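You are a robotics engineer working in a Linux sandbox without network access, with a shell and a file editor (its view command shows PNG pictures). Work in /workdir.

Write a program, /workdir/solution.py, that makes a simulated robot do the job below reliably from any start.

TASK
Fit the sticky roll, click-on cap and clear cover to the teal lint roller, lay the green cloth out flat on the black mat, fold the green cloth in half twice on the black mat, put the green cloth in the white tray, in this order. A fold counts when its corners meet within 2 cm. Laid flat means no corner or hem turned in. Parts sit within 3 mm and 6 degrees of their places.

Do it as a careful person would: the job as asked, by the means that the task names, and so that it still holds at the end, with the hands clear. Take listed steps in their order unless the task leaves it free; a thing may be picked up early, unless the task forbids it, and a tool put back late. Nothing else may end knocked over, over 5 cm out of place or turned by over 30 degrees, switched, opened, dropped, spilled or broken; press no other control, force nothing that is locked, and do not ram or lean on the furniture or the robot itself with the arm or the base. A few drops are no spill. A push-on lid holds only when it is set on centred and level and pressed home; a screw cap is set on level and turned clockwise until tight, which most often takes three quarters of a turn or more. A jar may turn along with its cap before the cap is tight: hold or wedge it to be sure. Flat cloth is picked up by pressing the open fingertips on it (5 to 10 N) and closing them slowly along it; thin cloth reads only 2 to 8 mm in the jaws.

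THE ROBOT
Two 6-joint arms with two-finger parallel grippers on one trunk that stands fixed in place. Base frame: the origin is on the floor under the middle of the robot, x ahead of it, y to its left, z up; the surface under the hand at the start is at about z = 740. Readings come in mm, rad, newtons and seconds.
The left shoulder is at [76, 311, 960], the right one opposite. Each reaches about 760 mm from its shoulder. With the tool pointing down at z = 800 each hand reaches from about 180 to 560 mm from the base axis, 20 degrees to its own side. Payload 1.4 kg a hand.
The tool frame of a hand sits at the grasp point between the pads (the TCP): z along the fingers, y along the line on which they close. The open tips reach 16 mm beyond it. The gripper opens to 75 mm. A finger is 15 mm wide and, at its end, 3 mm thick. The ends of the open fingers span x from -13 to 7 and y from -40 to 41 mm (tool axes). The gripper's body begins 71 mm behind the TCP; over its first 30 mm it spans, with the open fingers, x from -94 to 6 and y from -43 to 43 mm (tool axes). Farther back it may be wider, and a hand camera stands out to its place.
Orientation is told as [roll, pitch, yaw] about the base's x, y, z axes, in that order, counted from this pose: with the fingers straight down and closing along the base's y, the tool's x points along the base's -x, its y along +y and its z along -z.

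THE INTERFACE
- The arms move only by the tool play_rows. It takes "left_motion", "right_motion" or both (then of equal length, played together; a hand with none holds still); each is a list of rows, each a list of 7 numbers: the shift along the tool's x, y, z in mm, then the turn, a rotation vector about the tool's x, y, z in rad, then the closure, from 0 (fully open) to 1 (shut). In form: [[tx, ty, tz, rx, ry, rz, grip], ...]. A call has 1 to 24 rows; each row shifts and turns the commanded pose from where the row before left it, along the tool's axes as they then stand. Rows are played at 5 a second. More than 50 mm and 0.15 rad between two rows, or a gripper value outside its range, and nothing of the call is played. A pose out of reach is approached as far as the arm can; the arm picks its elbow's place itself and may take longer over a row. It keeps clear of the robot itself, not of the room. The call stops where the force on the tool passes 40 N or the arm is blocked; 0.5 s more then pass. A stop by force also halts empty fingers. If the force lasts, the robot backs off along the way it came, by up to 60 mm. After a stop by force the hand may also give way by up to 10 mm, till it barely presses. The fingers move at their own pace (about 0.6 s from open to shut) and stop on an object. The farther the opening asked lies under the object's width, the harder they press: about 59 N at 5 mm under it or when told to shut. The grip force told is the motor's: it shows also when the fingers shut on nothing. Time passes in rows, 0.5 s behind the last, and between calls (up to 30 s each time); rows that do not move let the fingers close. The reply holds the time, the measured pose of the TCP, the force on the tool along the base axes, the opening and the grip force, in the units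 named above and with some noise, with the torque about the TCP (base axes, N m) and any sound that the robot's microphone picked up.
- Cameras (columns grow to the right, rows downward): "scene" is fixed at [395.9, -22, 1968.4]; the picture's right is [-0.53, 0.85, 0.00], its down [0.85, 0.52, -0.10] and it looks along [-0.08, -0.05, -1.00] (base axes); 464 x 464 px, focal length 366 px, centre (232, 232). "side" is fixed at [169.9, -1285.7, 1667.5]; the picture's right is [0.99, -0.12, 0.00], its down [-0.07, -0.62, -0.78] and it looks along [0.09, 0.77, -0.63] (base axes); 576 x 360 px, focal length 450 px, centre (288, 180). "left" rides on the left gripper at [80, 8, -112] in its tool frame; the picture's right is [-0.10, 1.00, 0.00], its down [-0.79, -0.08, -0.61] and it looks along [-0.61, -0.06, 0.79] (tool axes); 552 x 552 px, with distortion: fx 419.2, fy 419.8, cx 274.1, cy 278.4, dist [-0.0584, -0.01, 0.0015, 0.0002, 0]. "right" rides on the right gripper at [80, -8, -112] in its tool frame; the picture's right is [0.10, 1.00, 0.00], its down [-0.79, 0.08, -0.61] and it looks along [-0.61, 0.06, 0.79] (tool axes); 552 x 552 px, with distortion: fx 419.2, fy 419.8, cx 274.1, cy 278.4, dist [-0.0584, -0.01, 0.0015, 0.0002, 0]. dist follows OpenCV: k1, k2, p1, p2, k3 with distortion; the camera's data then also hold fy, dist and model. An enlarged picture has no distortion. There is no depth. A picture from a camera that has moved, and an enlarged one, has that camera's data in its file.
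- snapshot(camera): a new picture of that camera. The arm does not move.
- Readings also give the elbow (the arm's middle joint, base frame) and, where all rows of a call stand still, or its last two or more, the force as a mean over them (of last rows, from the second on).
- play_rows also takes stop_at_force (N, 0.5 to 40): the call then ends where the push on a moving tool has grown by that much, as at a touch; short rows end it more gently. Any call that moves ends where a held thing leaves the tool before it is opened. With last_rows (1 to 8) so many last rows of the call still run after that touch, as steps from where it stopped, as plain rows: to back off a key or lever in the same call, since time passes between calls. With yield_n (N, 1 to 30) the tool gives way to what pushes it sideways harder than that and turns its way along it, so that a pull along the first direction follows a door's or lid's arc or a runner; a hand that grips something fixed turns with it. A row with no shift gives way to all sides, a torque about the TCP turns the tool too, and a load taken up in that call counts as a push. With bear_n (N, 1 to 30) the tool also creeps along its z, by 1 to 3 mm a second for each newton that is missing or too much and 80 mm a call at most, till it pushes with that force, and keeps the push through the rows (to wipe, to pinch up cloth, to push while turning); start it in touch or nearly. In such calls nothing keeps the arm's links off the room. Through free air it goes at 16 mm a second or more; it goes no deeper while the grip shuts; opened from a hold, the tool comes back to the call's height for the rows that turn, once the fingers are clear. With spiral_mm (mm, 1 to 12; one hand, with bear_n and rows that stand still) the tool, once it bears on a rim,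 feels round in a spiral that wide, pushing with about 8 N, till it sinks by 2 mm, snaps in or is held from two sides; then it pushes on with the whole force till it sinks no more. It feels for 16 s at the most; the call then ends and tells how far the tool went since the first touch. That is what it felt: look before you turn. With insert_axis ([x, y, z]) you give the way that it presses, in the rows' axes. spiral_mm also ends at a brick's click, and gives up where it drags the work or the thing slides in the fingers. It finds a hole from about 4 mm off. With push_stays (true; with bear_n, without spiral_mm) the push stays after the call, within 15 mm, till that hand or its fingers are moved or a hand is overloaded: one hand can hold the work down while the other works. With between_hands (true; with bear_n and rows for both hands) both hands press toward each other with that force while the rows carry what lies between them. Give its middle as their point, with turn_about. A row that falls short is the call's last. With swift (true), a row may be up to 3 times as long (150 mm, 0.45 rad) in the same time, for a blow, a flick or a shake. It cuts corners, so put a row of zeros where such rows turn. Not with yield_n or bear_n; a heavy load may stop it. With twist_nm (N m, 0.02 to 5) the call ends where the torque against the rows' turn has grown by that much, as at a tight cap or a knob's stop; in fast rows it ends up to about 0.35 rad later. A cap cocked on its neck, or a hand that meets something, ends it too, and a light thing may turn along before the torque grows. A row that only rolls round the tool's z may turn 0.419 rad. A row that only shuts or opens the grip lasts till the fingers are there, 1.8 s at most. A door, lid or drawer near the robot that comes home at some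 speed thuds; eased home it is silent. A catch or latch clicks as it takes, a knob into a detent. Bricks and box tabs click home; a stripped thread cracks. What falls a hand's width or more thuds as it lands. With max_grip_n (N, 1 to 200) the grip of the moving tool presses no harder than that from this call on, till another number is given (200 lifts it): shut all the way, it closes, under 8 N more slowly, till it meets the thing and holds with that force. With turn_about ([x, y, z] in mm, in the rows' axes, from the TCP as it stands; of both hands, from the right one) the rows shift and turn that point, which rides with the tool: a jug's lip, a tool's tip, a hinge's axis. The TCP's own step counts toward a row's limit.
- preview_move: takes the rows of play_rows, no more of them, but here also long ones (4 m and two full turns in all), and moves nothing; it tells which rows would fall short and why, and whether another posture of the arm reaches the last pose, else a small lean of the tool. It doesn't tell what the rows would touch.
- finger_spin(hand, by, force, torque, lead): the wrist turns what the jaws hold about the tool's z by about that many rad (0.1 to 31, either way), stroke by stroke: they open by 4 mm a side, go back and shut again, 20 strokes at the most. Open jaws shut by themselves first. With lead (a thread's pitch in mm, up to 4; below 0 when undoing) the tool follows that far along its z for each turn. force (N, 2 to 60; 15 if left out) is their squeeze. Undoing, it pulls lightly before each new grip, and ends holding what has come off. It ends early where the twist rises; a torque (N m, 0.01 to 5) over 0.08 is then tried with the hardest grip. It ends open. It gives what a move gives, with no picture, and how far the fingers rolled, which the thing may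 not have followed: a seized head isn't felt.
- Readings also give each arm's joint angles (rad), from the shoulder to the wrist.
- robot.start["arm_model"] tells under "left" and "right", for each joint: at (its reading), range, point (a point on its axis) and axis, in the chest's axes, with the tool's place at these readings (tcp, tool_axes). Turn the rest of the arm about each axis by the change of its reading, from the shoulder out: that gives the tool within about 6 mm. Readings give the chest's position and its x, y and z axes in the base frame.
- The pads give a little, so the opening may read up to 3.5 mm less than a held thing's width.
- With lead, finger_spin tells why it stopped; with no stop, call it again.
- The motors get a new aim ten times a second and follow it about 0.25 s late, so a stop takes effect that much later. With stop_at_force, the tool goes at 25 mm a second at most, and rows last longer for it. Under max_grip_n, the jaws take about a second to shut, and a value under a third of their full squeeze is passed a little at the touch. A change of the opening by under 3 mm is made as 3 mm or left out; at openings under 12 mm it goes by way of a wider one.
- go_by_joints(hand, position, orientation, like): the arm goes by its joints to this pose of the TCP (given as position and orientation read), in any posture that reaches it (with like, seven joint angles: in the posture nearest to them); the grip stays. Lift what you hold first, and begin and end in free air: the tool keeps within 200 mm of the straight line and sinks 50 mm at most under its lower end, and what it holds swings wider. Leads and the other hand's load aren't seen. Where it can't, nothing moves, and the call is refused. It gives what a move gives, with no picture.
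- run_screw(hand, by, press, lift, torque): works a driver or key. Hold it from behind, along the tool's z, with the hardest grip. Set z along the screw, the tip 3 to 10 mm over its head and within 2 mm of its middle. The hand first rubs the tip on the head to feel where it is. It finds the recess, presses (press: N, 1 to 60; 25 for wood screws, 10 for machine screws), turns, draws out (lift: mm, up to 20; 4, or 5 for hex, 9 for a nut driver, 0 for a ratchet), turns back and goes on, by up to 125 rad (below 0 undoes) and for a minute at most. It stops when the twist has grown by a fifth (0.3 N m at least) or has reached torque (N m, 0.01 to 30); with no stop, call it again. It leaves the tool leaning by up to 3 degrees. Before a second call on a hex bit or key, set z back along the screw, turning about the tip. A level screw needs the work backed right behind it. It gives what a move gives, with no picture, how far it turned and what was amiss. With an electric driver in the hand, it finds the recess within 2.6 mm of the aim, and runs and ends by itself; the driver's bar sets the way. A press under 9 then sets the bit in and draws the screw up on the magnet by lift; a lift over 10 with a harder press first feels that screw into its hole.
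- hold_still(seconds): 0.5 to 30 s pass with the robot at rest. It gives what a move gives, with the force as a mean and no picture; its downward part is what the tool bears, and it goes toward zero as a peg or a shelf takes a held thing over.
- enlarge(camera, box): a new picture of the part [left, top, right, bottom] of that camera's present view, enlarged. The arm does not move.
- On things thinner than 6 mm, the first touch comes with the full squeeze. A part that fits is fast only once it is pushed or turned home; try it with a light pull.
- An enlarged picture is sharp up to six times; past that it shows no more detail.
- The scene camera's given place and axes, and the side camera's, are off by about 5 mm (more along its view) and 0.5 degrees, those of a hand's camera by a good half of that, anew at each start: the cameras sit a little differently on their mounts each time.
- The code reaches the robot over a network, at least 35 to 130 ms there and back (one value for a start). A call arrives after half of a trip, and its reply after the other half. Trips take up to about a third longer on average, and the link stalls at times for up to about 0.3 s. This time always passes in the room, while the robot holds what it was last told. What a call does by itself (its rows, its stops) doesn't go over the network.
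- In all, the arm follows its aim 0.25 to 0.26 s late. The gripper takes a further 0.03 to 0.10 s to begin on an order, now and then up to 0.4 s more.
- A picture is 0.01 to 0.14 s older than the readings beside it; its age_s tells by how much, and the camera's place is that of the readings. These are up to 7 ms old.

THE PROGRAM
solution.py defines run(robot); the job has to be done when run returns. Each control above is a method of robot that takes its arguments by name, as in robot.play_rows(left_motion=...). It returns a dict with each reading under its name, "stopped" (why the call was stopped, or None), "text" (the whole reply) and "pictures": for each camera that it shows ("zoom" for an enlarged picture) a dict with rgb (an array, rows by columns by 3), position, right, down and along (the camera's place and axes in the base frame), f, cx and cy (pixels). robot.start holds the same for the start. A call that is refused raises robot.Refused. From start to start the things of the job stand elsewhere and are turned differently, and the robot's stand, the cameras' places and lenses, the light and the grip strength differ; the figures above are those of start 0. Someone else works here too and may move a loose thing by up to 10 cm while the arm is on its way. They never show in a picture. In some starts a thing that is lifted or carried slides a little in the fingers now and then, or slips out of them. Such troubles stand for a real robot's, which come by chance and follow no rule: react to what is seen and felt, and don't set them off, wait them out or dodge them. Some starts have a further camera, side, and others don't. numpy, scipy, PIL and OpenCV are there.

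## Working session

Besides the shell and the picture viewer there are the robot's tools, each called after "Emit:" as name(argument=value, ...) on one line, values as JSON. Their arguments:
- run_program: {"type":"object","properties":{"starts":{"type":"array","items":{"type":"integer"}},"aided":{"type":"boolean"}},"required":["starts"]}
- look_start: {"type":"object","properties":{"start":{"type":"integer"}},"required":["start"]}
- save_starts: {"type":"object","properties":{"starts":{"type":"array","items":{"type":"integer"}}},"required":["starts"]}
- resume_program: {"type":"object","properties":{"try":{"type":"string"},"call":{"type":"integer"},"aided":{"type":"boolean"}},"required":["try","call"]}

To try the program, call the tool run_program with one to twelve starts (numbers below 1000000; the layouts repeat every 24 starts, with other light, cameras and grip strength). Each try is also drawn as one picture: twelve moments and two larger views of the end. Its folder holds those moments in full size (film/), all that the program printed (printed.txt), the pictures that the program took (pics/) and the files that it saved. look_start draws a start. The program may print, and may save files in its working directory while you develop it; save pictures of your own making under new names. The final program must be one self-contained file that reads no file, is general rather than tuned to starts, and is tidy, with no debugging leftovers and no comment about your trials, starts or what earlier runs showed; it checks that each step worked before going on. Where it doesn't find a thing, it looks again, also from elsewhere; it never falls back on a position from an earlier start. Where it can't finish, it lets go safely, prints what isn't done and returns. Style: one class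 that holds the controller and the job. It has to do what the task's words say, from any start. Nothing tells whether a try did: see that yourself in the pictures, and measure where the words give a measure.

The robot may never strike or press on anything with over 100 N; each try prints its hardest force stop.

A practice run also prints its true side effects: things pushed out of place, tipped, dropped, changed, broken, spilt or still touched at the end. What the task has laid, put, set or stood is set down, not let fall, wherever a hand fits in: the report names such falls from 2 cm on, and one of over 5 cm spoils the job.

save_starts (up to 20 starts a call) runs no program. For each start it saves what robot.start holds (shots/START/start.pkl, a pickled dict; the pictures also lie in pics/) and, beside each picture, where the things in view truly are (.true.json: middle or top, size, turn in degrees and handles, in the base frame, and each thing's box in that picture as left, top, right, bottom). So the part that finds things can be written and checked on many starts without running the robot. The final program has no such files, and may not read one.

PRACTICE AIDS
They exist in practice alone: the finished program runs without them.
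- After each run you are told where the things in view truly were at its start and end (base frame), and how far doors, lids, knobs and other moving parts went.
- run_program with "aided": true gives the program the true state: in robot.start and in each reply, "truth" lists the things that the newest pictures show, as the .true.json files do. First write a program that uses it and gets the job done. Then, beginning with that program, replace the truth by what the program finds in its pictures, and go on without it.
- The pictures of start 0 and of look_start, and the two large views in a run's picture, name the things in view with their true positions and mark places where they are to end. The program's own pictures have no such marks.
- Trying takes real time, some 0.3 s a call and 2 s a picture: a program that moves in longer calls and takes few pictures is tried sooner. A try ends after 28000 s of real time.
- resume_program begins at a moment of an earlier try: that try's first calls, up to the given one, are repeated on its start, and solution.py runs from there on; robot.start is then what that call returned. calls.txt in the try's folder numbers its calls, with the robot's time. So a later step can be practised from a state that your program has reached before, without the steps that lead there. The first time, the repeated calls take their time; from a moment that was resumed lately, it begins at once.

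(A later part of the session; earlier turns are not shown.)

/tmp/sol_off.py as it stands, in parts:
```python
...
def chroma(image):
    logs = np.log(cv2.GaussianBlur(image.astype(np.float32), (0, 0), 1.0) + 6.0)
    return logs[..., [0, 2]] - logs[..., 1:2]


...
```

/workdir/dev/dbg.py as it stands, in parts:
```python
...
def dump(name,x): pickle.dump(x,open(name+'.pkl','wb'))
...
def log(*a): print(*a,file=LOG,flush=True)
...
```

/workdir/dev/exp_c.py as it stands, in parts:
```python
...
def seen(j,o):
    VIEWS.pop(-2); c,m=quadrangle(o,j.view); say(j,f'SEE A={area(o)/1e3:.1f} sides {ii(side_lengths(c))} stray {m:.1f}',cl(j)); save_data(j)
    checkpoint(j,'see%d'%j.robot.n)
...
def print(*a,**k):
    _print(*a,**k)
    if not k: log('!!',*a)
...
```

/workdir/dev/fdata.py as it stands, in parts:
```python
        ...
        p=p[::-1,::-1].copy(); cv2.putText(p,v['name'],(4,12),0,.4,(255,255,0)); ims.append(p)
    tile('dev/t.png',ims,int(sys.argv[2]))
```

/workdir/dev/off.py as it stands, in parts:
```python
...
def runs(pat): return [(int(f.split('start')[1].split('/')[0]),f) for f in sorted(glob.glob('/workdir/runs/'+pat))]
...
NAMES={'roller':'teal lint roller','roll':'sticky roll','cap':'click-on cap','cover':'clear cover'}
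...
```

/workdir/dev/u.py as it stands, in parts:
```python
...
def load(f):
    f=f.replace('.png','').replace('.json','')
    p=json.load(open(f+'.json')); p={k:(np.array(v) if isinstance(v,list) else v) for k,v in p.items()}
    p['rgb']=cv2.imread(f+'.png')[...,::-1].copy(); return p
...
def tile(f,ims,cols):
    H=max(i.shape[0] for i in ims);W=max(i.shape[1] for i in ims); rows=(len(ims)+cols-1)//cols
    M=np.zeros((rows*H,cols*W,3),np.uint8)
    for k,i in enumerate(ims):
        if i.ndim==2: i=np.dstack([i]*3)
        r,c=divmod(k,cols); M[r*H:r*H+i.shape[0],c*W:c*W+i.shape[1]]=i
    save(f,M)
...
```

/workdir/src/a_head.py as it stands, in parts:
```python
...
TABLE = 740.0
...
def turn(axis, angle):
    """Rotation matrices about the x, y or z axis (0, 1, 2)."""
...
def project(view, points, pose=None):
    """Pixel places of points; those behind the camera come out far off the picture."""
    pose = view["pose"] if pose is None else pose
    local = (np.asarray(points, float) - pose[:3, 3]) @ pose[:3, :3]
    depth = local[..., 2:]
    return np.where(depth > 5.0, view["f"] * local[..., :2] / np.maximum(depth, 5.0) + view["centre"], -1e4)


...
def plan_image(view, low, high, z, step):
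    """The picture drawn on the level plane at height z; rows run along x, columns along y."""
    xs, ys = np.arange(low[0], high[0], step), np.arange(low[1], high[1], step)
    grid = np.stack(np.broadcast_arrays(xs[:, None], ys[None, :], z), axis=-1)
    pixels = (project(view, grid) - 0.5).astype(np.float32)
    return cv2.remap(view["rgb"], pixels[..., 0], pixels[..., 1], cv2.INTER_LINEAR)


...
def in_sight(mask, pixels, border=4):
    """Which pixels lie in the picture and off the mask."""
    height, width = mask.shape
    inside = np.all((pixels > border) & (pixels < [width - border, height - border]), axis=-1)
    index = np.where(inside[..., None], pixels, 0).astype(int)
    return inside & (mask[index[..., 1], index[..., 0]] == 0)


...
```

Emit:
run_program(starts=[200,201,202,203,204,205,206,207,208,209,210,211], aided=true)

```text
start 200: the program ran to its end; ended at 7 s after 7 calls; force stops 0; side effects: none; picture: runs/045_start200/film.png
truly, at the start (base frame, mm): teal lint roller middle [581.0, 288.0, 832.0], turned -22.0 degrees; sticky roll middle [482.0, 260.0, 790.0], turned -81.0 degrees; clear cover middle [427.0, 149.0, 800.0], turned -14.0 degrees; click-on cap middle [653.0, 90.0, 746.0], turned 79.0 degrees; green cloth middle [293.0, 196.0, 762.0], its own corners [[194.0, 216.0, 742.0], [297.0, 154.0, 742.0], [231.0, 134.0, 766.0], [365.0, 337.0, 745.0]], 24% lying open; black mat top [425.0, -205.0, 740.0], turned -90.0 degrees; cloth tray top [335.0, -585.0, 744.0], turned -90.0 degrees
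truly, at the end (base frame, mm): teal lint roller middle [581.0, 288.0, 832.0], turned -22.0 degrees; sticky roll middle [482.0, 260.0, 790.0], turned -81.0 degrees; clear cover middle [427.0, 149.0, 800.0], turned -14.0 degrees; click-on cap middle [653.0, 90.0, 746.0], turned 79.0 degrees; green cloth middle [293.0, 196.0, 762.0], its own corners [[194.0, 216.0, 742.0], [297.0, 154.0, 742.0], [231.0, 134.0, 766.0], [365.0, 337.0, 745.0]], 24% lying open; black mat top [425.0, -205.0, 740.0], turned -90.0 degrees; cloth tray top [335.0, -585.0, 744.0], turned -90.0 degrees; white tray middle [335.0, -585.0, 752.0], turned -90.0 degrees

start 201: the program ran to its end; ended at 6 s after 7 calls; force stops 0; side effects: none; picture: runs/045_start201/film.png
truly, at the start (base frame, mm): teal lint roller middle [675.0, 341.0, 832.0], turned 175.0 degrees; sticky roll middle [513.0, 331.0, 790.0], turned 177.0 degrees; clear cover middle [537.0, 225.0, 800.0], turned -127.0 degrees; click-on cap middle [626.0, 260.0, 746.0], turned -120.0 degrees; green cloth middle [386.0, 343.0, 763.0], its own corners [[299.0, 391.0, 747.0], [380.0, 298.0, 742.0], [321.0, 285.0, 769.0], [482.0, 465.0, 744.0]], 24% lying open; black mat top [525.0, -55.0, 740.0], turned -90.0 degrees; cloth tray top [435.0, -435.0, 744.0], turned -90.0 degrees
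truly, at the end (base frame, mm): teal lint roller middle [675.0, 341.0, 832.0], turned 175.0 degrees; sticky roll middle [513.0, 331.0, 790.0], turned 177.0 degrees; clear cover middle [537.0, 225.0, 800.0], turned -127.0 degrees; click-on cap middle [626.0, 260.0, 746.0], turned -120.0 degrees; green cloth middle [386.0, 343.0, 763.0], its own corners [[299.0, 391.0, 747.0], [380.0, 298.0, 742.0], [321.0, 285.0, 769.0], [482.0, 465.0, 744.0]], 24% lying open; black mat top [525.0, -55.0, 740.0], turned -90.0 degrees; cloth tray top [435.0, -435.0, 744.0], turned -90.0 degrees

start 202: the program ran to its end; ended at 6 s after 7 calls; force stops 0; side effects: none; picture: runs/045_start202/film.png
truly, at the start (base frame, mm): teal lint roller middle [704.0, 245.0, 832.0], turned -62.0 degrees; sticky roll middle [409.0, 236.0, 790.0], turned -163.0 degrees; clear cover middle [560.0, 373.0, 800.0], turned 46.0 degrees; click-on cap middle [554.0, 166.0, 746.0], turned -78.0 degrees; green cloth middle [298.0, 296.0, 764.0], its own corners [[204.0, 338.0, 767.0], [288.0, 255.0, 742.0], [229.0, 246.0, 757.0], [365.0, 434.0, 746.0]], 23% lying open; black mat top [425.0, -105.0, 740.0], turned -90.0 degrees; cloth tray top [335.0, -485.0, 744.0], turned -90.0 degrees
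truly, at the end (base frame, mm): teal lint roller middle [704.0, 245.0, 832.0], turned -62.0 degrees; sticky roll middle [409.0, 236.0, 790.0], turned -163.0 degrees; clear cover middle [560.0, 373.0, 800.0], turned 46.0 degrees; click-on cap middle [554.0, 166.0, 746.0], turned -78.0 degrees; green cloth middle [298.0, 296.0, 764.0], its own corners [[204.0, 338.0, 767.0], [288.0, 255.0, 742.0], [229.0, 246.0, 757.0], [365.0, 434.0, 746.0]], 23% lying open; black mat top [425.0, -105.0, 740.0], turned -90.0 degrees; cloth tray top [335.0, -485.0, 744.0], turned -90.0 degrees; white tray middle [335.0, -485.0, 752.0], turned -90.0 degrees

start 203: the program ran to its end; ended at 6 s after 7 calls; force stops 0; side effects: none; picture: runs/045_start203/film.png
truly, at the start (base frame, mm): teal lint roller middle [491.0, 156.0, 832.0], turned -5.0 degrees; sticky roll middle [377.0, 161.0, 790.0], turned -8.0 degrees; clear cover middle [666.0, 253.0, 800.0], turned -137.0 degrees; click-on cap middle [565.0, 199.0, 746.0], turned 2.0 degrees; green cloth middle [289.0, 289.0, 765.0], its own corners [[206.0, 331.0, 756.0], [280.0, 254.0, 742.0], [219.0, 246.0, 770.0], [374.0, 415.0, 743.0]], 22% lying open; black mat top [425.0, -105.0, 740.0], turned -90.0 degrees; cloth tray top [335.0, -485.0, 744.0], turned -90.0 degrees
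truly, at the end (base frame, mm): teal lint roller middle [491.0, 156.0, 832.0], turned -5.0 degrees; sticky roll middle [377.0, 161.0, 790.0], turned -8.0 degrees; clear cover middle [666.0, 253.0, 800.0], turned -137.0 degrees; click-on cap middle [565.0, 199.0, 746.0], turned 2.0 degrees; green cloth middle [289.0, 289.0, 765.0], its own corners [[206.0, 331.0, 756.0], [280.0, 254.0, 742.0], [219.0, 246.0, 770.0], [374.0, 415.0, 743.0]], 22% lying open; black mat top [425.0, -105.0, 740.0], turned -90.0 degrees; cloth tray top [335.0, -485.0, 744.0], turned -90.0 degrees; white tray middle [335.0, -485.0, 752.0], turned -90.0 degrees

start 204: the program ran to its end; ended at 6 s after 7 calls; force stops 0; side effects: none; picture: runs/045_start204/film.png
truly, at the start (base frame, mm): teal lint roller middle [653.0, 333.0, 832.0], turned -122.0 degrees; sticky roll middle [409.0, 335.0, 790.0], turned 12.0 degrees; clear cover middle [563.0, 462.0, 800.0], turned -91.0 degrees; click-on cap middle [551.0, 284.0, 746.0], turned -97.0 degrees; green cloth middle [301.0, 424.0, 766.0], its own corners [[221.0, 471.0, 751.0], [289.0, 379.0, 741.0], [259.0, 338.0, 789.0], [396.0, 542.0, 746.0]], 22% lying open; black mat top [425.0, -5.0, 740.0], turned -90.0 degrees; cloth tray top [335.0, -385.0, 744.0], turned -90.0 degrees; white tray middle [335.0, -385.0, 752.0], turned -90.0 degrees; upholstery soap pack middle [520.0, -295.0, 749.0], turned 0.0 degrees; chair glide pack middle [520.0, -380.0, 749.0], turned 0.0 degrees
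truly, at the end (base frame, mm): teal lint roller middle [653.0, 333.0, 832.0], turned -122.0 degrees; sticky roll middle [409.0, 335.0, 790.0], turned 12.0 degrees; clear cover middle [563.0, 462.0, 800.0], turned -91.0 degrees; click-on cap middle [551.0, 284.0, 746.0], turned -97.0 degrees; green cloth middle [301.0, 424.0, 766.0], its own corners [[221.0, 471.0, 751.0], [289.0, 379.0, 741.0], [259.0, 338.0, 789.0], [396.0, 542.0, 746.0]], 22% lying open; black mat top [425.0, -5.0, 740.0], turned -90.0 degrees; cloth tray top [335.0, -385.0, 744.0], turned -90.0 degrees; white tray middle [335.0, -385.0, 752.0], turned -90.0 degrees

start 205: the program ran to its end; ended at 7 s after 7 calls; force stops 0; side effects: none; picture: runs/045_start205/film.png
truly, at the start (base frame, mm): teal lint roller middle [526.0, 257.0, 832.0], turned -102.0 degrees; sticky roll middle [539.0, 374.0, 790.0], turned -121.0 degrees; clear cover middle [552.0, 459.0, 800.0], turned -175.0 degrees; click-on cap middle [608.0, 214.0, 746.0], turned -87.0 degrees; green cloth middle [349.0, 347.0, 762.0], its own corners [[258.0, 377.0, 742.0], [349.0, 308.0, 742.0], [276.0, 302.0, 772.0], [446.0, 470.0, 744.0]], 24% lying open; black mat top [475.0, -55.0, 740.0], turned -90.0 degrees; cloth tray top [385.0, -435.0, 744.0], turned -90.0 degrees
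truly, at the end (base frame, mm): teal lint roller middle [526.0, 257.0, 832.0], turned -102.0 degrees; sticky roll middle [539.0, 374.0, 790.0], turned -121.0 degrees; clear cover middle [552.0, 459.0, 800.0], turned -175.0 degrees; click-on cap middle [608.0, 214.0, 746.0], turned -87.0 degrees; green cloth middle [349.0, 347.0, 762.0], its own corners [[258.0, 377.0, 742.0], [349.0, 308.0, 742.0], [276.0, 302.0, 772.0], [446.0, 470.0, 744.0]], 24% lying open; black mat top [475.0, -55.0, 740.0], turned -90.0 degrees; cloth tray top [385.0, -435.0, 744.0], turned -90.0 degrees; white tray middle [385.0, -435.0, 752.0], turned -90.0 degrees

start 206: the program ran to its end; ended at 7 s after 7 calls; force stops 0; side effects: none; picture: runs/045_start206/film.png
truly, at the start (base frame, mm): teal lint roller middle [535.0, 350.0, 832.0], turned -144.0 degrees; sticky roll middle [730.0, 166.0, 790.0], turned 23.0 degrees; clear cover middle [640.0, 122.0, 800.0], turned 41.0 degrees; click-on cap middle [521.0, 167.0, 746.0], turned 42.0 degrees; green cloth middle [342.0, 206.0, 764.0], its own corners [[272.0, 270.0, 756.0], [333.0, 158.0, 742.0], [292.0, 128.0, 784.0], [430.0, 329.0, 745.0]], 22% lying open; black mat top [475.0, -155.0, 740.0], turned -90.0 degrees; cloth tray top [385.0, -535.0, 744.0], turned -90.0 degrees
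truly, at the end (base frame, mm): teal lint roller middle [535.0, 350.0, 832.0], turned -144.0 degrees; sticky roll middle [730.0, 166.0, 790.0], turned 23.0 degrees; clear cover middle [640.0, 122.0, 800.0], turned 41.0 degrees; click-on cap middle [521.0, 167.0, 746.0], turned 42.0 degrees; green cloth middle [342.0, 206.0, 764.0], its own corners [[272.0, 270.0, 756.0], [333.0, 158.0, 742.0], [292.0, 128.0, 784.0], [430.0, 329.0, 745.0]], 22% lying open; black mat top [475.0, -155.0, 740.0], turned -90.0 degrees; cloth tray top [385.0, -535.0, 744.0], turned -90.0 degrees; white tray middle [385.0, -535.0, 752.0], turned -90.0 degrees

start 207: the program ran to its end; ended at 6 s after 7 calls; force stops 0; side effects: none; picture: runs/045_start207/film.png
truly, at the start (base frame, mm): teal lint roller middle [750.0, 211.0, 832.0], turned -12.0 degrees; sticky roll middle [511.0, 165.0, 790.0], turned 137.0 degrees; clear cover middle [542.0, 324.0, 800.0], turned -46.0 degrees; click-on cap middle [652.0, 214.0, 746.0], turned -72.0 degrees; green cloth middle [291.0, 315.0, 763.0], its own corners [[249.0, 411.0, 744.0], [279.0, 269.0, 741.0], [243.0, 236.0, 781.0], [379.0, 439.0, 745.0]], 25% lying open; black mat top [425.0, -105.0, 740.0], turned -90.0 degrees; cloth tray top [335.0, -485.0, 744.0], turned -90.0 degrees
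truly, at the end (base frame, mm): teal lint roller middle [750.0, 211.0, 832.0], turned -12.0 degrees; sticky roll middle [511.0, 165.0, 790.0], turned 137.0 degrees; clear cover middle [542.0, 324.0, 800.0], turned -46.0 degrees; click-on cap middle [652.0, 214.0, 746.0], turned -72.0 degrees; green cloth middle [291.0, 315.0, 763.0], its own corners [[249.0, 411.0, 744.0], [279.0, 269.0, 741.0], [243.0, 236.0, 781.0], [379.0, 439.0, 745.0]], 25% lying open; black mat top [425.0, -105.0, 740.0], turned -90.0 degrees; cloth tray top [335.0, -485.0, 744.0], turned -90.0 degrees; white tray middle [335.0, -485.0, 752.0], turned -90.0 degrees

start 208: the program ran to its end; ended at 6 s after 7 calls; force stops 0; side effects: none; picture: runs/045_start208/film.png
truly, at the start (base frame, mm): teal lint roller middle [488.0, 141.0, 832.0], turned 3.0 degrees; sticky roll middle [657.0, 150.0, 790.0], turned -42.0 degrees; clear cover middle [671.0, 281.0, 800.0], turned -137.0 degrees; click-on cap middle [501.0, 391.0, 746.0], turned -118.0 degrees; green cloth middle [338.0, 241.0, 763.0], its own corners [[244.0, 267.0, 742.0], [339.0, 198.0, 741.0], [275.0, 181.0, 763.0], [411.0, 377.0, 744.0]], 23% lying open; black mat top [475.0, -155.0, 740.0], turned -90.0 degrees; cloth tray top [385.0, -535.0, 744.0], turned -90.0 degrees
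truly, at the end (base frame, mm): teal lint roller middle [488.0, 141.0, 832.0], turned 3.0 degrees; sticky roll middle [657.0, 150.0, 790.0], turned -42.0 degrees; clear cover middle [671.0, 281.0, 800.0], turned -137.0 degrees; click-on cap middle [501.0, 391.0, 746.0], turned -118.0 degrees; green cloth middle [338.0, 241.0, 763.0], its own corners [[244.0, 267.0, 742.0], [339.0, 198.0, 741.0], [275.0, 181.0, 763.0], [411.0, 377.0, 744.0]], 23% lying open; black mat top [475.0, -155.0, 740.0], turned -90.0 degrees; cloth tray top [385.0, -535.0, 744.0], turned -90.0 degrees; white tray middle [385.0, -535.0, 752.0], turned -90.0 degrees

start 209: the program ran to its end; ended at 7 s after 7 calls; force stops 0; side effects: none; picture: runs/045_start209/film.png
truly, at the start (base frame, mm): teal lint roller middle [419.0, 158.0, 832.0], turned -179.0 degrees; sticky roll middle [698.0, 248.0, 790.0], turned -25.0 degrees; clear cover middle [536.0, 262.0, 800.0], turned 96.0 degrees; click-on cap middle [578.0, 165.0, 746.0], turned 123.0 degrees; green cloth middle [290.0, 306.0, 763.0], its own corners [[262.0, 403.0, 746.0], [280.0, 263.0, 741.0], [221.0, 247.0, 775.0], [365.0, 440.0, 744.0]], 24% lying open; black mat top [425.0, -105.0, 740.0], turned -90.0 degrees; cloth tray top [335.0, -485.0, 744.0], turned -90.0 degrees
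truly, at the end (base frame, mm): teal lint roller middle [419.0, 158.0, 832.0], turned -179.0 degrees; sticky roll middle [698.0, 248.0, 790.0], turned -25.0 degrees; clear cover middle [536.0, 262.0, 800.0], turned 96.0 degrees; click-on cap middle [578.0, 165.0, 746.0], turned 123.0 degrees; green cloth middle [290.0, 306.0, 763.0], its own corners [[262.0, 403.0, 746.0], [280.0, 263.0, 741.0], [221.0, 247.0, 775.0], [365.0, 440.0, 744.0]], 24% lying open; black mat top [425.0, -105.0, 740.0], turned -90.0 degrees; cloth tray top [335.0, -485.0, 744.0], turned -90.0 degrees; white tray middle [335.0, -485.0, 752.0], turned -90.0 degrees

start 210: the program ran to its end; ended at 7 s after 7 calls; force stops 0; side effects: none; picture: runs/045_start210/film.png
truly, at the start (base frame, mm): teal lint roller middle [698.0, 244.0, 832.0], turned 96.0 degrees; sticky roll middle [497.0, 349.0, 790.0], turned -157.0 degrees; clear cover middle [614.0, 419.0, 800.0], turned 32.0 degrees; click-on cap middle [455.0, 201.0, 746.0], turned 10.0 degrees; green cloth middle [347.0, 305.0, 762.0], its own corners [[258.0, 340.0, 745.0], [344.0, 267.0, 741.0], [297.0, 227.0, 768.0], [426.0, 440.0, 746.0]], 22% lying open; black mat top [475.0, -55.0, 740.0], turned -90.0 degrees; cloth tray top [385.0, -435.0, 744.0], turned -90.0 degrees
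truly, at the end (base frame, mm): teal lint roller middle [698.0, 244.0, 832.0], turned 96.0 degrees; sticky roll middle [497.0, 349.0, 790.0], turned -157.0 degrees; clear cover middle [614.0, 419.0, 800.0], turned 32.0 degrees; click-on cap middle [455.0, 201.0, 746.0], turned 10.0 degrees; green cloth middle [347.0, 305.0, 762.0], its own corners [[258.0, 340.0, 745.0], [344.0, 267.0, 741.0], [297.0, 227.0, 768.0], [426.0, 440.0, 746.0]], 22% lying open; black mat top [475.0, -55.0, 740.0], turned -90.0 degrees; cloth tray top [385.0, -435.0, 744.0], turned -90.0 degrees; white tray middle [385.0, -435.0, 752.0], turned -90.0 degrees

start 211: the program ran to its end; ended at 6 s after 7 calls; force stops 0; side effects: none; picture: runs/045_start211/film.png
truly, at the start (base frame, mm): teal lint roller middle [426.0, 319.0, 832.0], turned 33.0 degrees; sticky roll middle [544.0, 327.0, 790.0], turned -109.0 degrees; clear cover middle [674.0, 312.0, 800.0], turned 144.0 degrees; click-on cap middle [441.0, 419.0, 746.0], turned -106.0 degrees; green cloth middle [300.0, 420.0, 765.0], its own corners [[217.0, 467.0, 754.0], [292.0, 383.0, 742.0], [227.0, 372.0, 771.0], [404.0, 535.0, 742.0]], 21% lying open; black mat top [425.0, -5.0, 740.0], turned -90.0 degrees; cloth tray top [335.0, -385.0, 744.0], turned -90.0 degrees; white tray middle [335.0, -385.0, 752.0], turned -90.0 degrees; upholstery soap pack middle [520.0, -295.0, 749.0], turned 0.0 degrees; chair glide pack middle [520.0, -380.0, 749.0], turned 0.0 degrees
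truly, at the end (base frame, mm): teal lint roller middle [426.0, 319.0, 832.0], turned 33.0 degrees; sticky roll middle [544.0, 327.0, 790.0], turned -109.0 degrees; clear cover middle [674.0, 312.0, 800.0], turned 144.0 degrees; click-on cap middle [441.0, 419.0, 746.0], turned -106.0 degrees; green cloth middle [300.0, 420.0, 765.0], its own corners [[217.0, 467.0, 754.0], [292.0, 383.0, 742.0], [227.0, 372.0, 771.0], [404.0, 535.0, 742.0]], 21% lying open; black mat top [425.0, -5.0, 740.0], turned -90.0 degrees; cloth tray top [335.0, -385.0, 744.0], turned -90.0 degrees; white tray middle [335.0, -385.0, 752.0], turned -90.0 degrees
```

```bash
cd /workdir && cat > dev/mkset.py <<'P'
"""collect survey views with truth -> dev/set.pkl"""
from off import *
import os
S=[]; seen=set()
for s,f in runs('0*/data.pkl')[::-1]:
    if int(f.split('runs/')[1][:3])<17: continue
    try: D=pickle.load(open(f,'rb'))
    except Exception as e: continue
    st=D['state']
    if st.get('mat') is None: continue
    first=True
    for v in D['v']:
        if 'pose' not in v or 'truth' not in v or 'black mat' not in v['truth'] or 'cast' not in v: continue
        tag=v['tag']; dropped='dropped' in tag
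        wide=v['camera']=='scene' and 500<v['f']<1300 and ('survey' in tag or 'pics' in tag or dropped)
        if dropped or (wide and first and s not in seen):
            if not dropped: first=False; seen.add(s)
            T=v['truth']; m=np.array(T['black mat']['top'])
            things={n:(np.array(T[N]['centre']-m)@turn(2,st['mat'][2]).T+[*st['mat'][:2],740],T[N].get('tilt',0)) for n,N in NAMES.items() if N in T}
            S.append(dict({k:x for k,x in v.items() if k!='truth'},things=things,mat=st['mat'],start=s,run=f.split('/')[-2]))
print(len(S),sorted(seen)); pickle.dump(S,open('dev/set.pkl','wb'))
P
python3 dev/mkset.py; cat > dev/chro.py <<'P'
from off import *
S=[v for v in pickle.load(open('dev/set.pkl','rb')) if 'dropped' not in v['tag']]
ims=[]
for v in S[:24]:
    low=v['mat'][:2]+[-240,100]; high=v['mat'][:2]+[450,800]
    plan=plan_image(v,low,high,TABLE+60,3.0)
    c=chroma(plan); b=cv2.GaussianBlur(c[...,1]-c[...,0],(0,0),1.5)
    bg=ndimage.median_filter(b[::3,::3],21); bg=cv2.resize(bg,b.shape[::-1])
    g=np.clip(128+(b-bg)*1200,0,255).astype(np.uint8); im=np.dstack([g]*3)
    p=(v['things']['cover'][0][:2]-low)/3; cv2.putText(im,'%d %.3f'%(v['start'],(b-bg)[int(p[0]),int(p[1])]),(2,12),0,.45,(255,0,0),1)
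    ims.append(im)
tile('dev/t.png',ims,6)
P
python3 dev/chro.py
```

```text
169 [0, 1, 2, 3, 4, 5, 6, 7, 8, 9, 10, 12, 23, 50, 51, 55, 59, 61, 62, 200, 201, 202, 203, 204, 205, 206, 207, 208, 209, 210, 211]
```

View /workdir/dev/t.png

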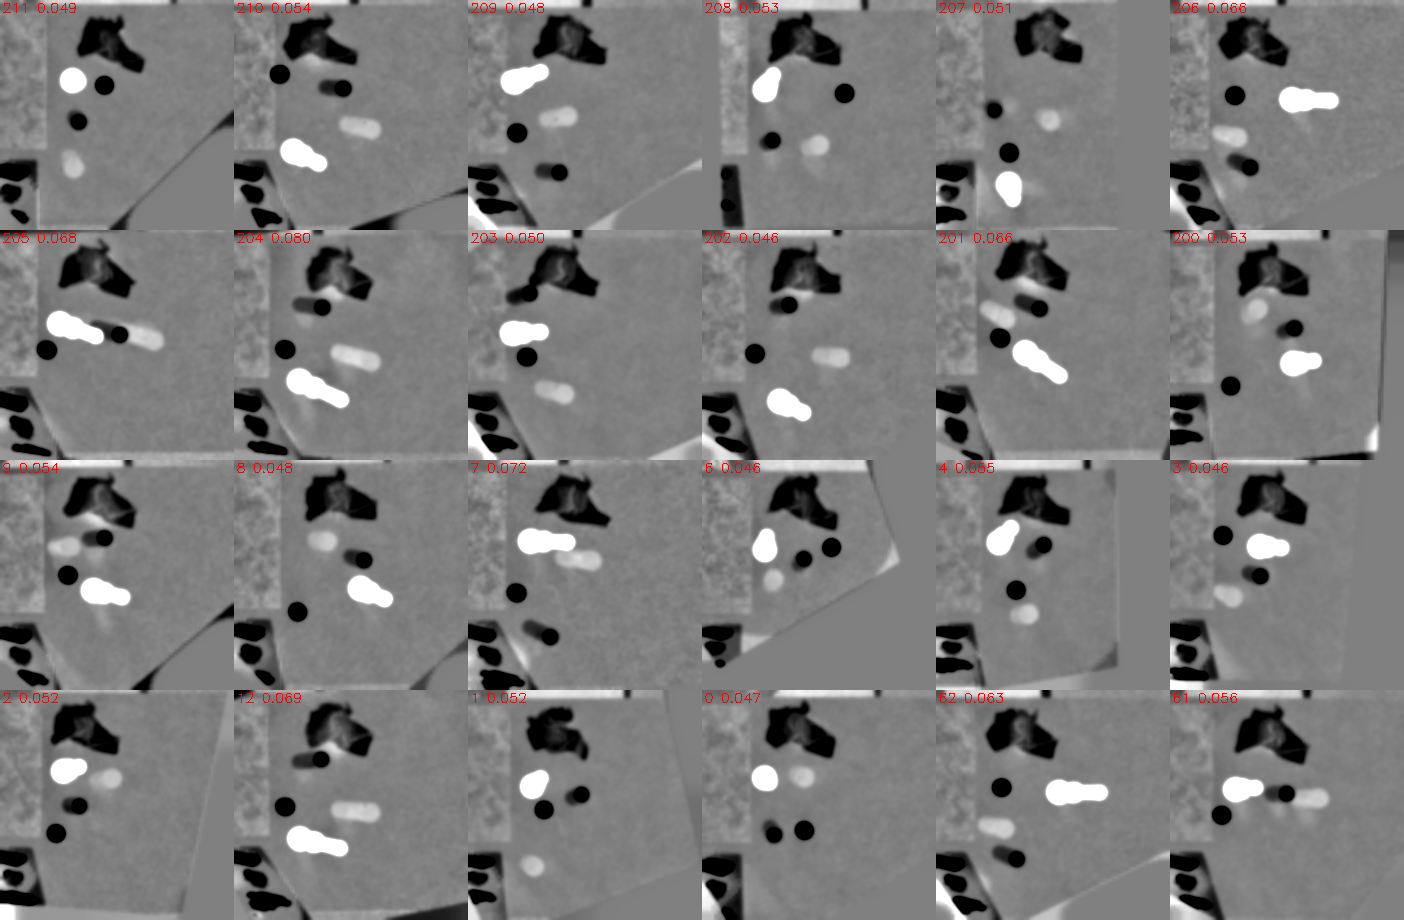

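```bash
cd /workdir && cat > dev/fallen.py <<'P'
from off import *
S=[v for v in pickle.load(open('dev/set.pkl','rb')) if 'dropped' in v['tag']]
ims=[]
for v in S:
    n=v['tag'].split()[1].split('/')[1]
    c,t=v['things'][n]
    if t<20 or n=='roller': continue
    if v['camera']=='scene' and v['f']<1300: continue
    p=project(v,c); d=np.linalg.norm(c-v['pose'][:3,3]); h=int(v['f']*(50 if n=='cap' else 85)/d)
    im=cv2.getRectSubPix(v['rgb'],(2*h,2*h),tuple(map(float,p))); im=cv2.resize(np.clip(im*1.5,0,255).astype(np.uint8),(330,330),interpolation=cv2.INTER_CUBIC)
    cv2.putText(im,'%d %s %s'%(v['start'],n,v['camera']),(2,12),0,.45,(255,0,0),1); ims.append(im)
tile('dev/t.png',ims,4)
P
python3 dev/fallen.py
```

```text
(no output)
```

View /workdir/dev/t.png

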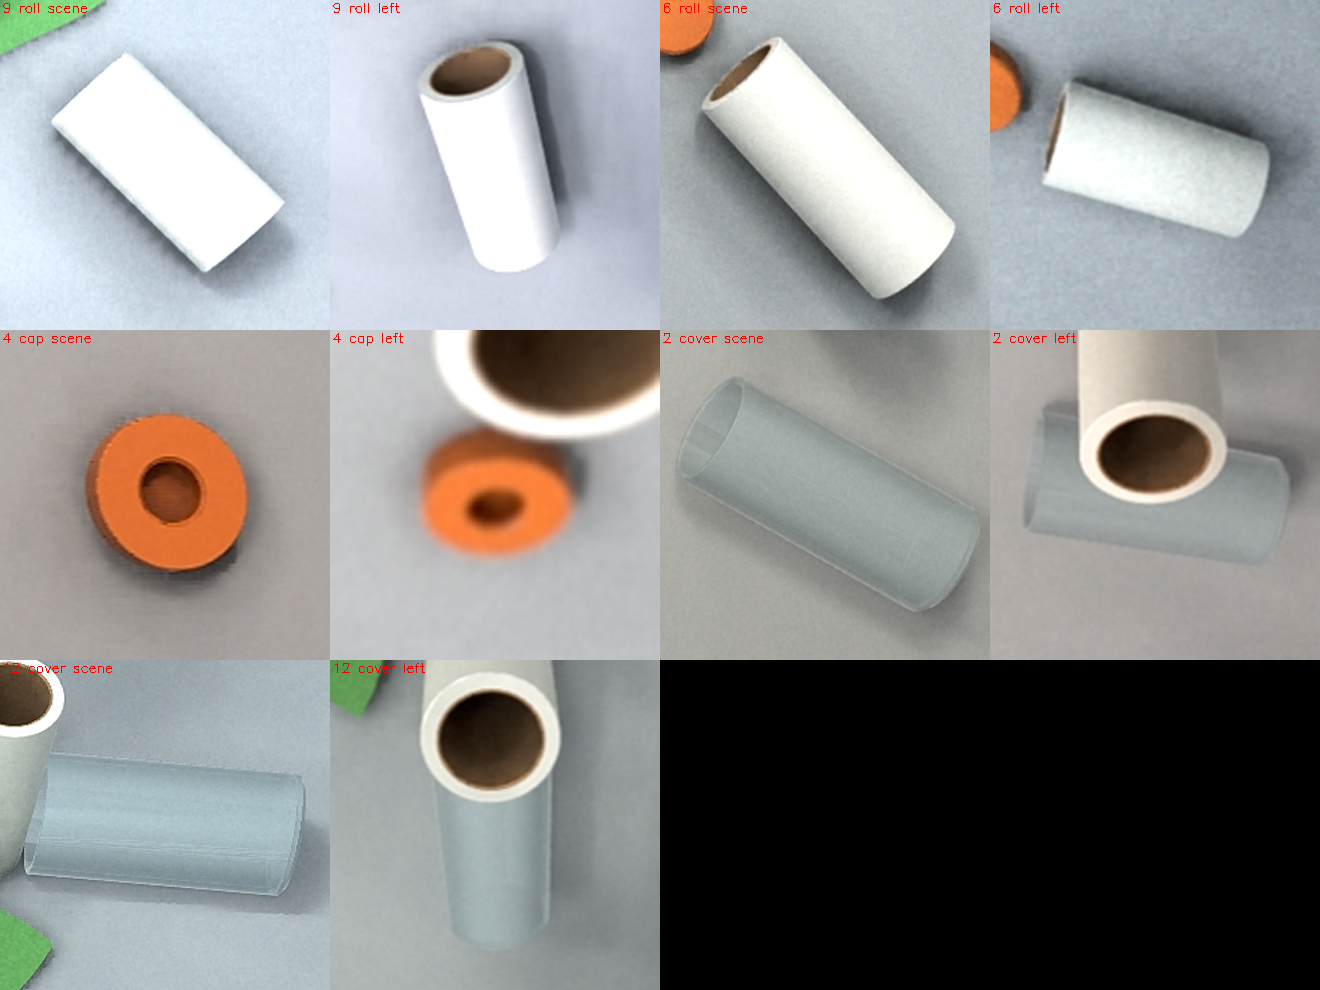

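```bash
cd /workdir && mkdir -p dev/bak1 && cp src/* dev/bak1/ && cat > dev/feat.py <<'P'
from off import *
S=pickle.load(open('dev/set.pkl','rb'))
for name in ('roll','cover','cap','roller'):
  R=[]
  for v in S:
    if name not in v['things']: continue
    c,t=v['things'][name]
    if not in_sight(v['mask'],project(v,c[None]),30)[0] or v['camera']=='scene' and v['f']>1300: continue
    plan=plan_image(v,c[:2]-120,c[:2]+121,c[2],3.0); ok=plan.sum(2)>0
    f=np.dstack([chroma(plan),np.log(plan.mean(2)+6.)]); bg=np.median(f[ok],0)
    R.append([*(f[39:42,39:42].mean((0,1))-bg),*(bg[:2]-v['cast']),t,v['camera']=='left',abs(c[1]-v['mat'][1])<230])
  R=np.array(R,float)
  for lab,m in (('up scene',(R[:,5]<20)&(R[:,6]==0)&(R[:,7]==0)),('up hand',(R[:,5]<20)&(R[:,6]==1)&(R[:,7]==0)),('lying',(R[:,5]>20)&(R[:,7]==0)),('on mat',R[:,7]==1)):
    if m.any(): print(name,lab,m.sum(),np.percentile(R[m,:5],[5,50,95],axis=0).T.round(3).tolist())
P
python3 dev/feat.py
```

```text
roll up scene 62 [[0.026, 0.042, 0.199], [-0.166, -0.055, -0.044], [-2.586, 0.153, 0.33], [-0.006, -0.0, 0.006], [-0.016, -0.008, -0.004]]
roll up hand 20 [[0.008, 0.02, 0.065], [-0.09, -0.05, -0.044], [-0.118, 0.07, 0.261], [-0.007, 0.001, 0.003], [-0.004, 0.0, 0.003]]
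roll lying 16 [[-0.053, 0.033, 0.036], [-0.046, -0.043, 0.003], [0.019, 0.381, 0.403], [-0.0, 0.005, 0.008], [-0.016, -0.011, -0.002]]
cover up scene 67 [[-0.07, -0.046, -0.04], [-0.005, 0.009, 0.016], [-0.216, -0.051, 0.059], [-0.009, 0.0, 0.005], [-0.018, -0.008, -0.003]]
cover up hand 16 [[-0.082, -0.063, -0.055], [-0.018, 0.005, 0.02], [-0.324, -0.129, -0.031], [-0.009, 0.0, 0.003], [-0.004, -0.001, 0.007]]
cover lying 9 [[-0.055, -0.051, 0.047], [-0.071, 0.007, 0.012], [-0.017, 0.071, 0.113], [-0.006, -0.003, 0.001], [-0.006, -0.004, 0.005]]
cover on mat 5 [[-0.049, -0.045, -0.042], [-0.011, -0.006, -0.006], [0.656, 0.838, 0.845], [-0.006, -0.0, 0.0], [0.001, 0.002, 0.009]]
cap up scene 80 [[0.598, 0.63, 0.643], [-0.773, -0.729, -0.63], [-0.268, -0.235, 0.096], [-0.002, 0.002, 0.008], [-0.016, -0.009, -0.004]]
cap up hand 19 [[0.608, 0.638, 0.65], [-0.77, -0.742, -0.671], [-0.272, -0.242, -0.187], [-0.004, 0.004, 0.005], [-0.006, -0.002, 0.004]]
cap lying 3 [[0.662, 0.664, 0.678], [-0.812, -0.684, -0.67], [-0.813, -0.796, -0.715], [0.002, 0.002, 0.004], [-0.005, -0.004, 0.003]]
cap on mat 3 [[0.617, 0.618, 0.624], [-0.727, -0.711, -0.695], [-0.103, -0.091, 0.356], [0.002, 0.004, 0.004], [-0.007, -0.007, 0.003]]
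roller up scene 61 [[-0.925, -0.787, -0.569], [0.024, 0.034, 0.042], [-0.619, -0.513, -0.278], [-0.01, -0.002, 0.004], [-0.015, -0.007, 0.004]]
roller up hand 15 [[-0.882, -0.847, -0.795], [0.029, 0.034, 0.042], [-0.704, -0.556, -0.352], [-0.009, -0.002, 0.001], [-0.002, 0.005, 0.01]]
roller lying 3 [[-0.803, -0.724, -0.116], [0.012, 0.036, 0.038], [-0.343, -0.317, 0.069], [-0.009, -0.007, -0.004], [-0.004, -0.004, 0.003]]
```

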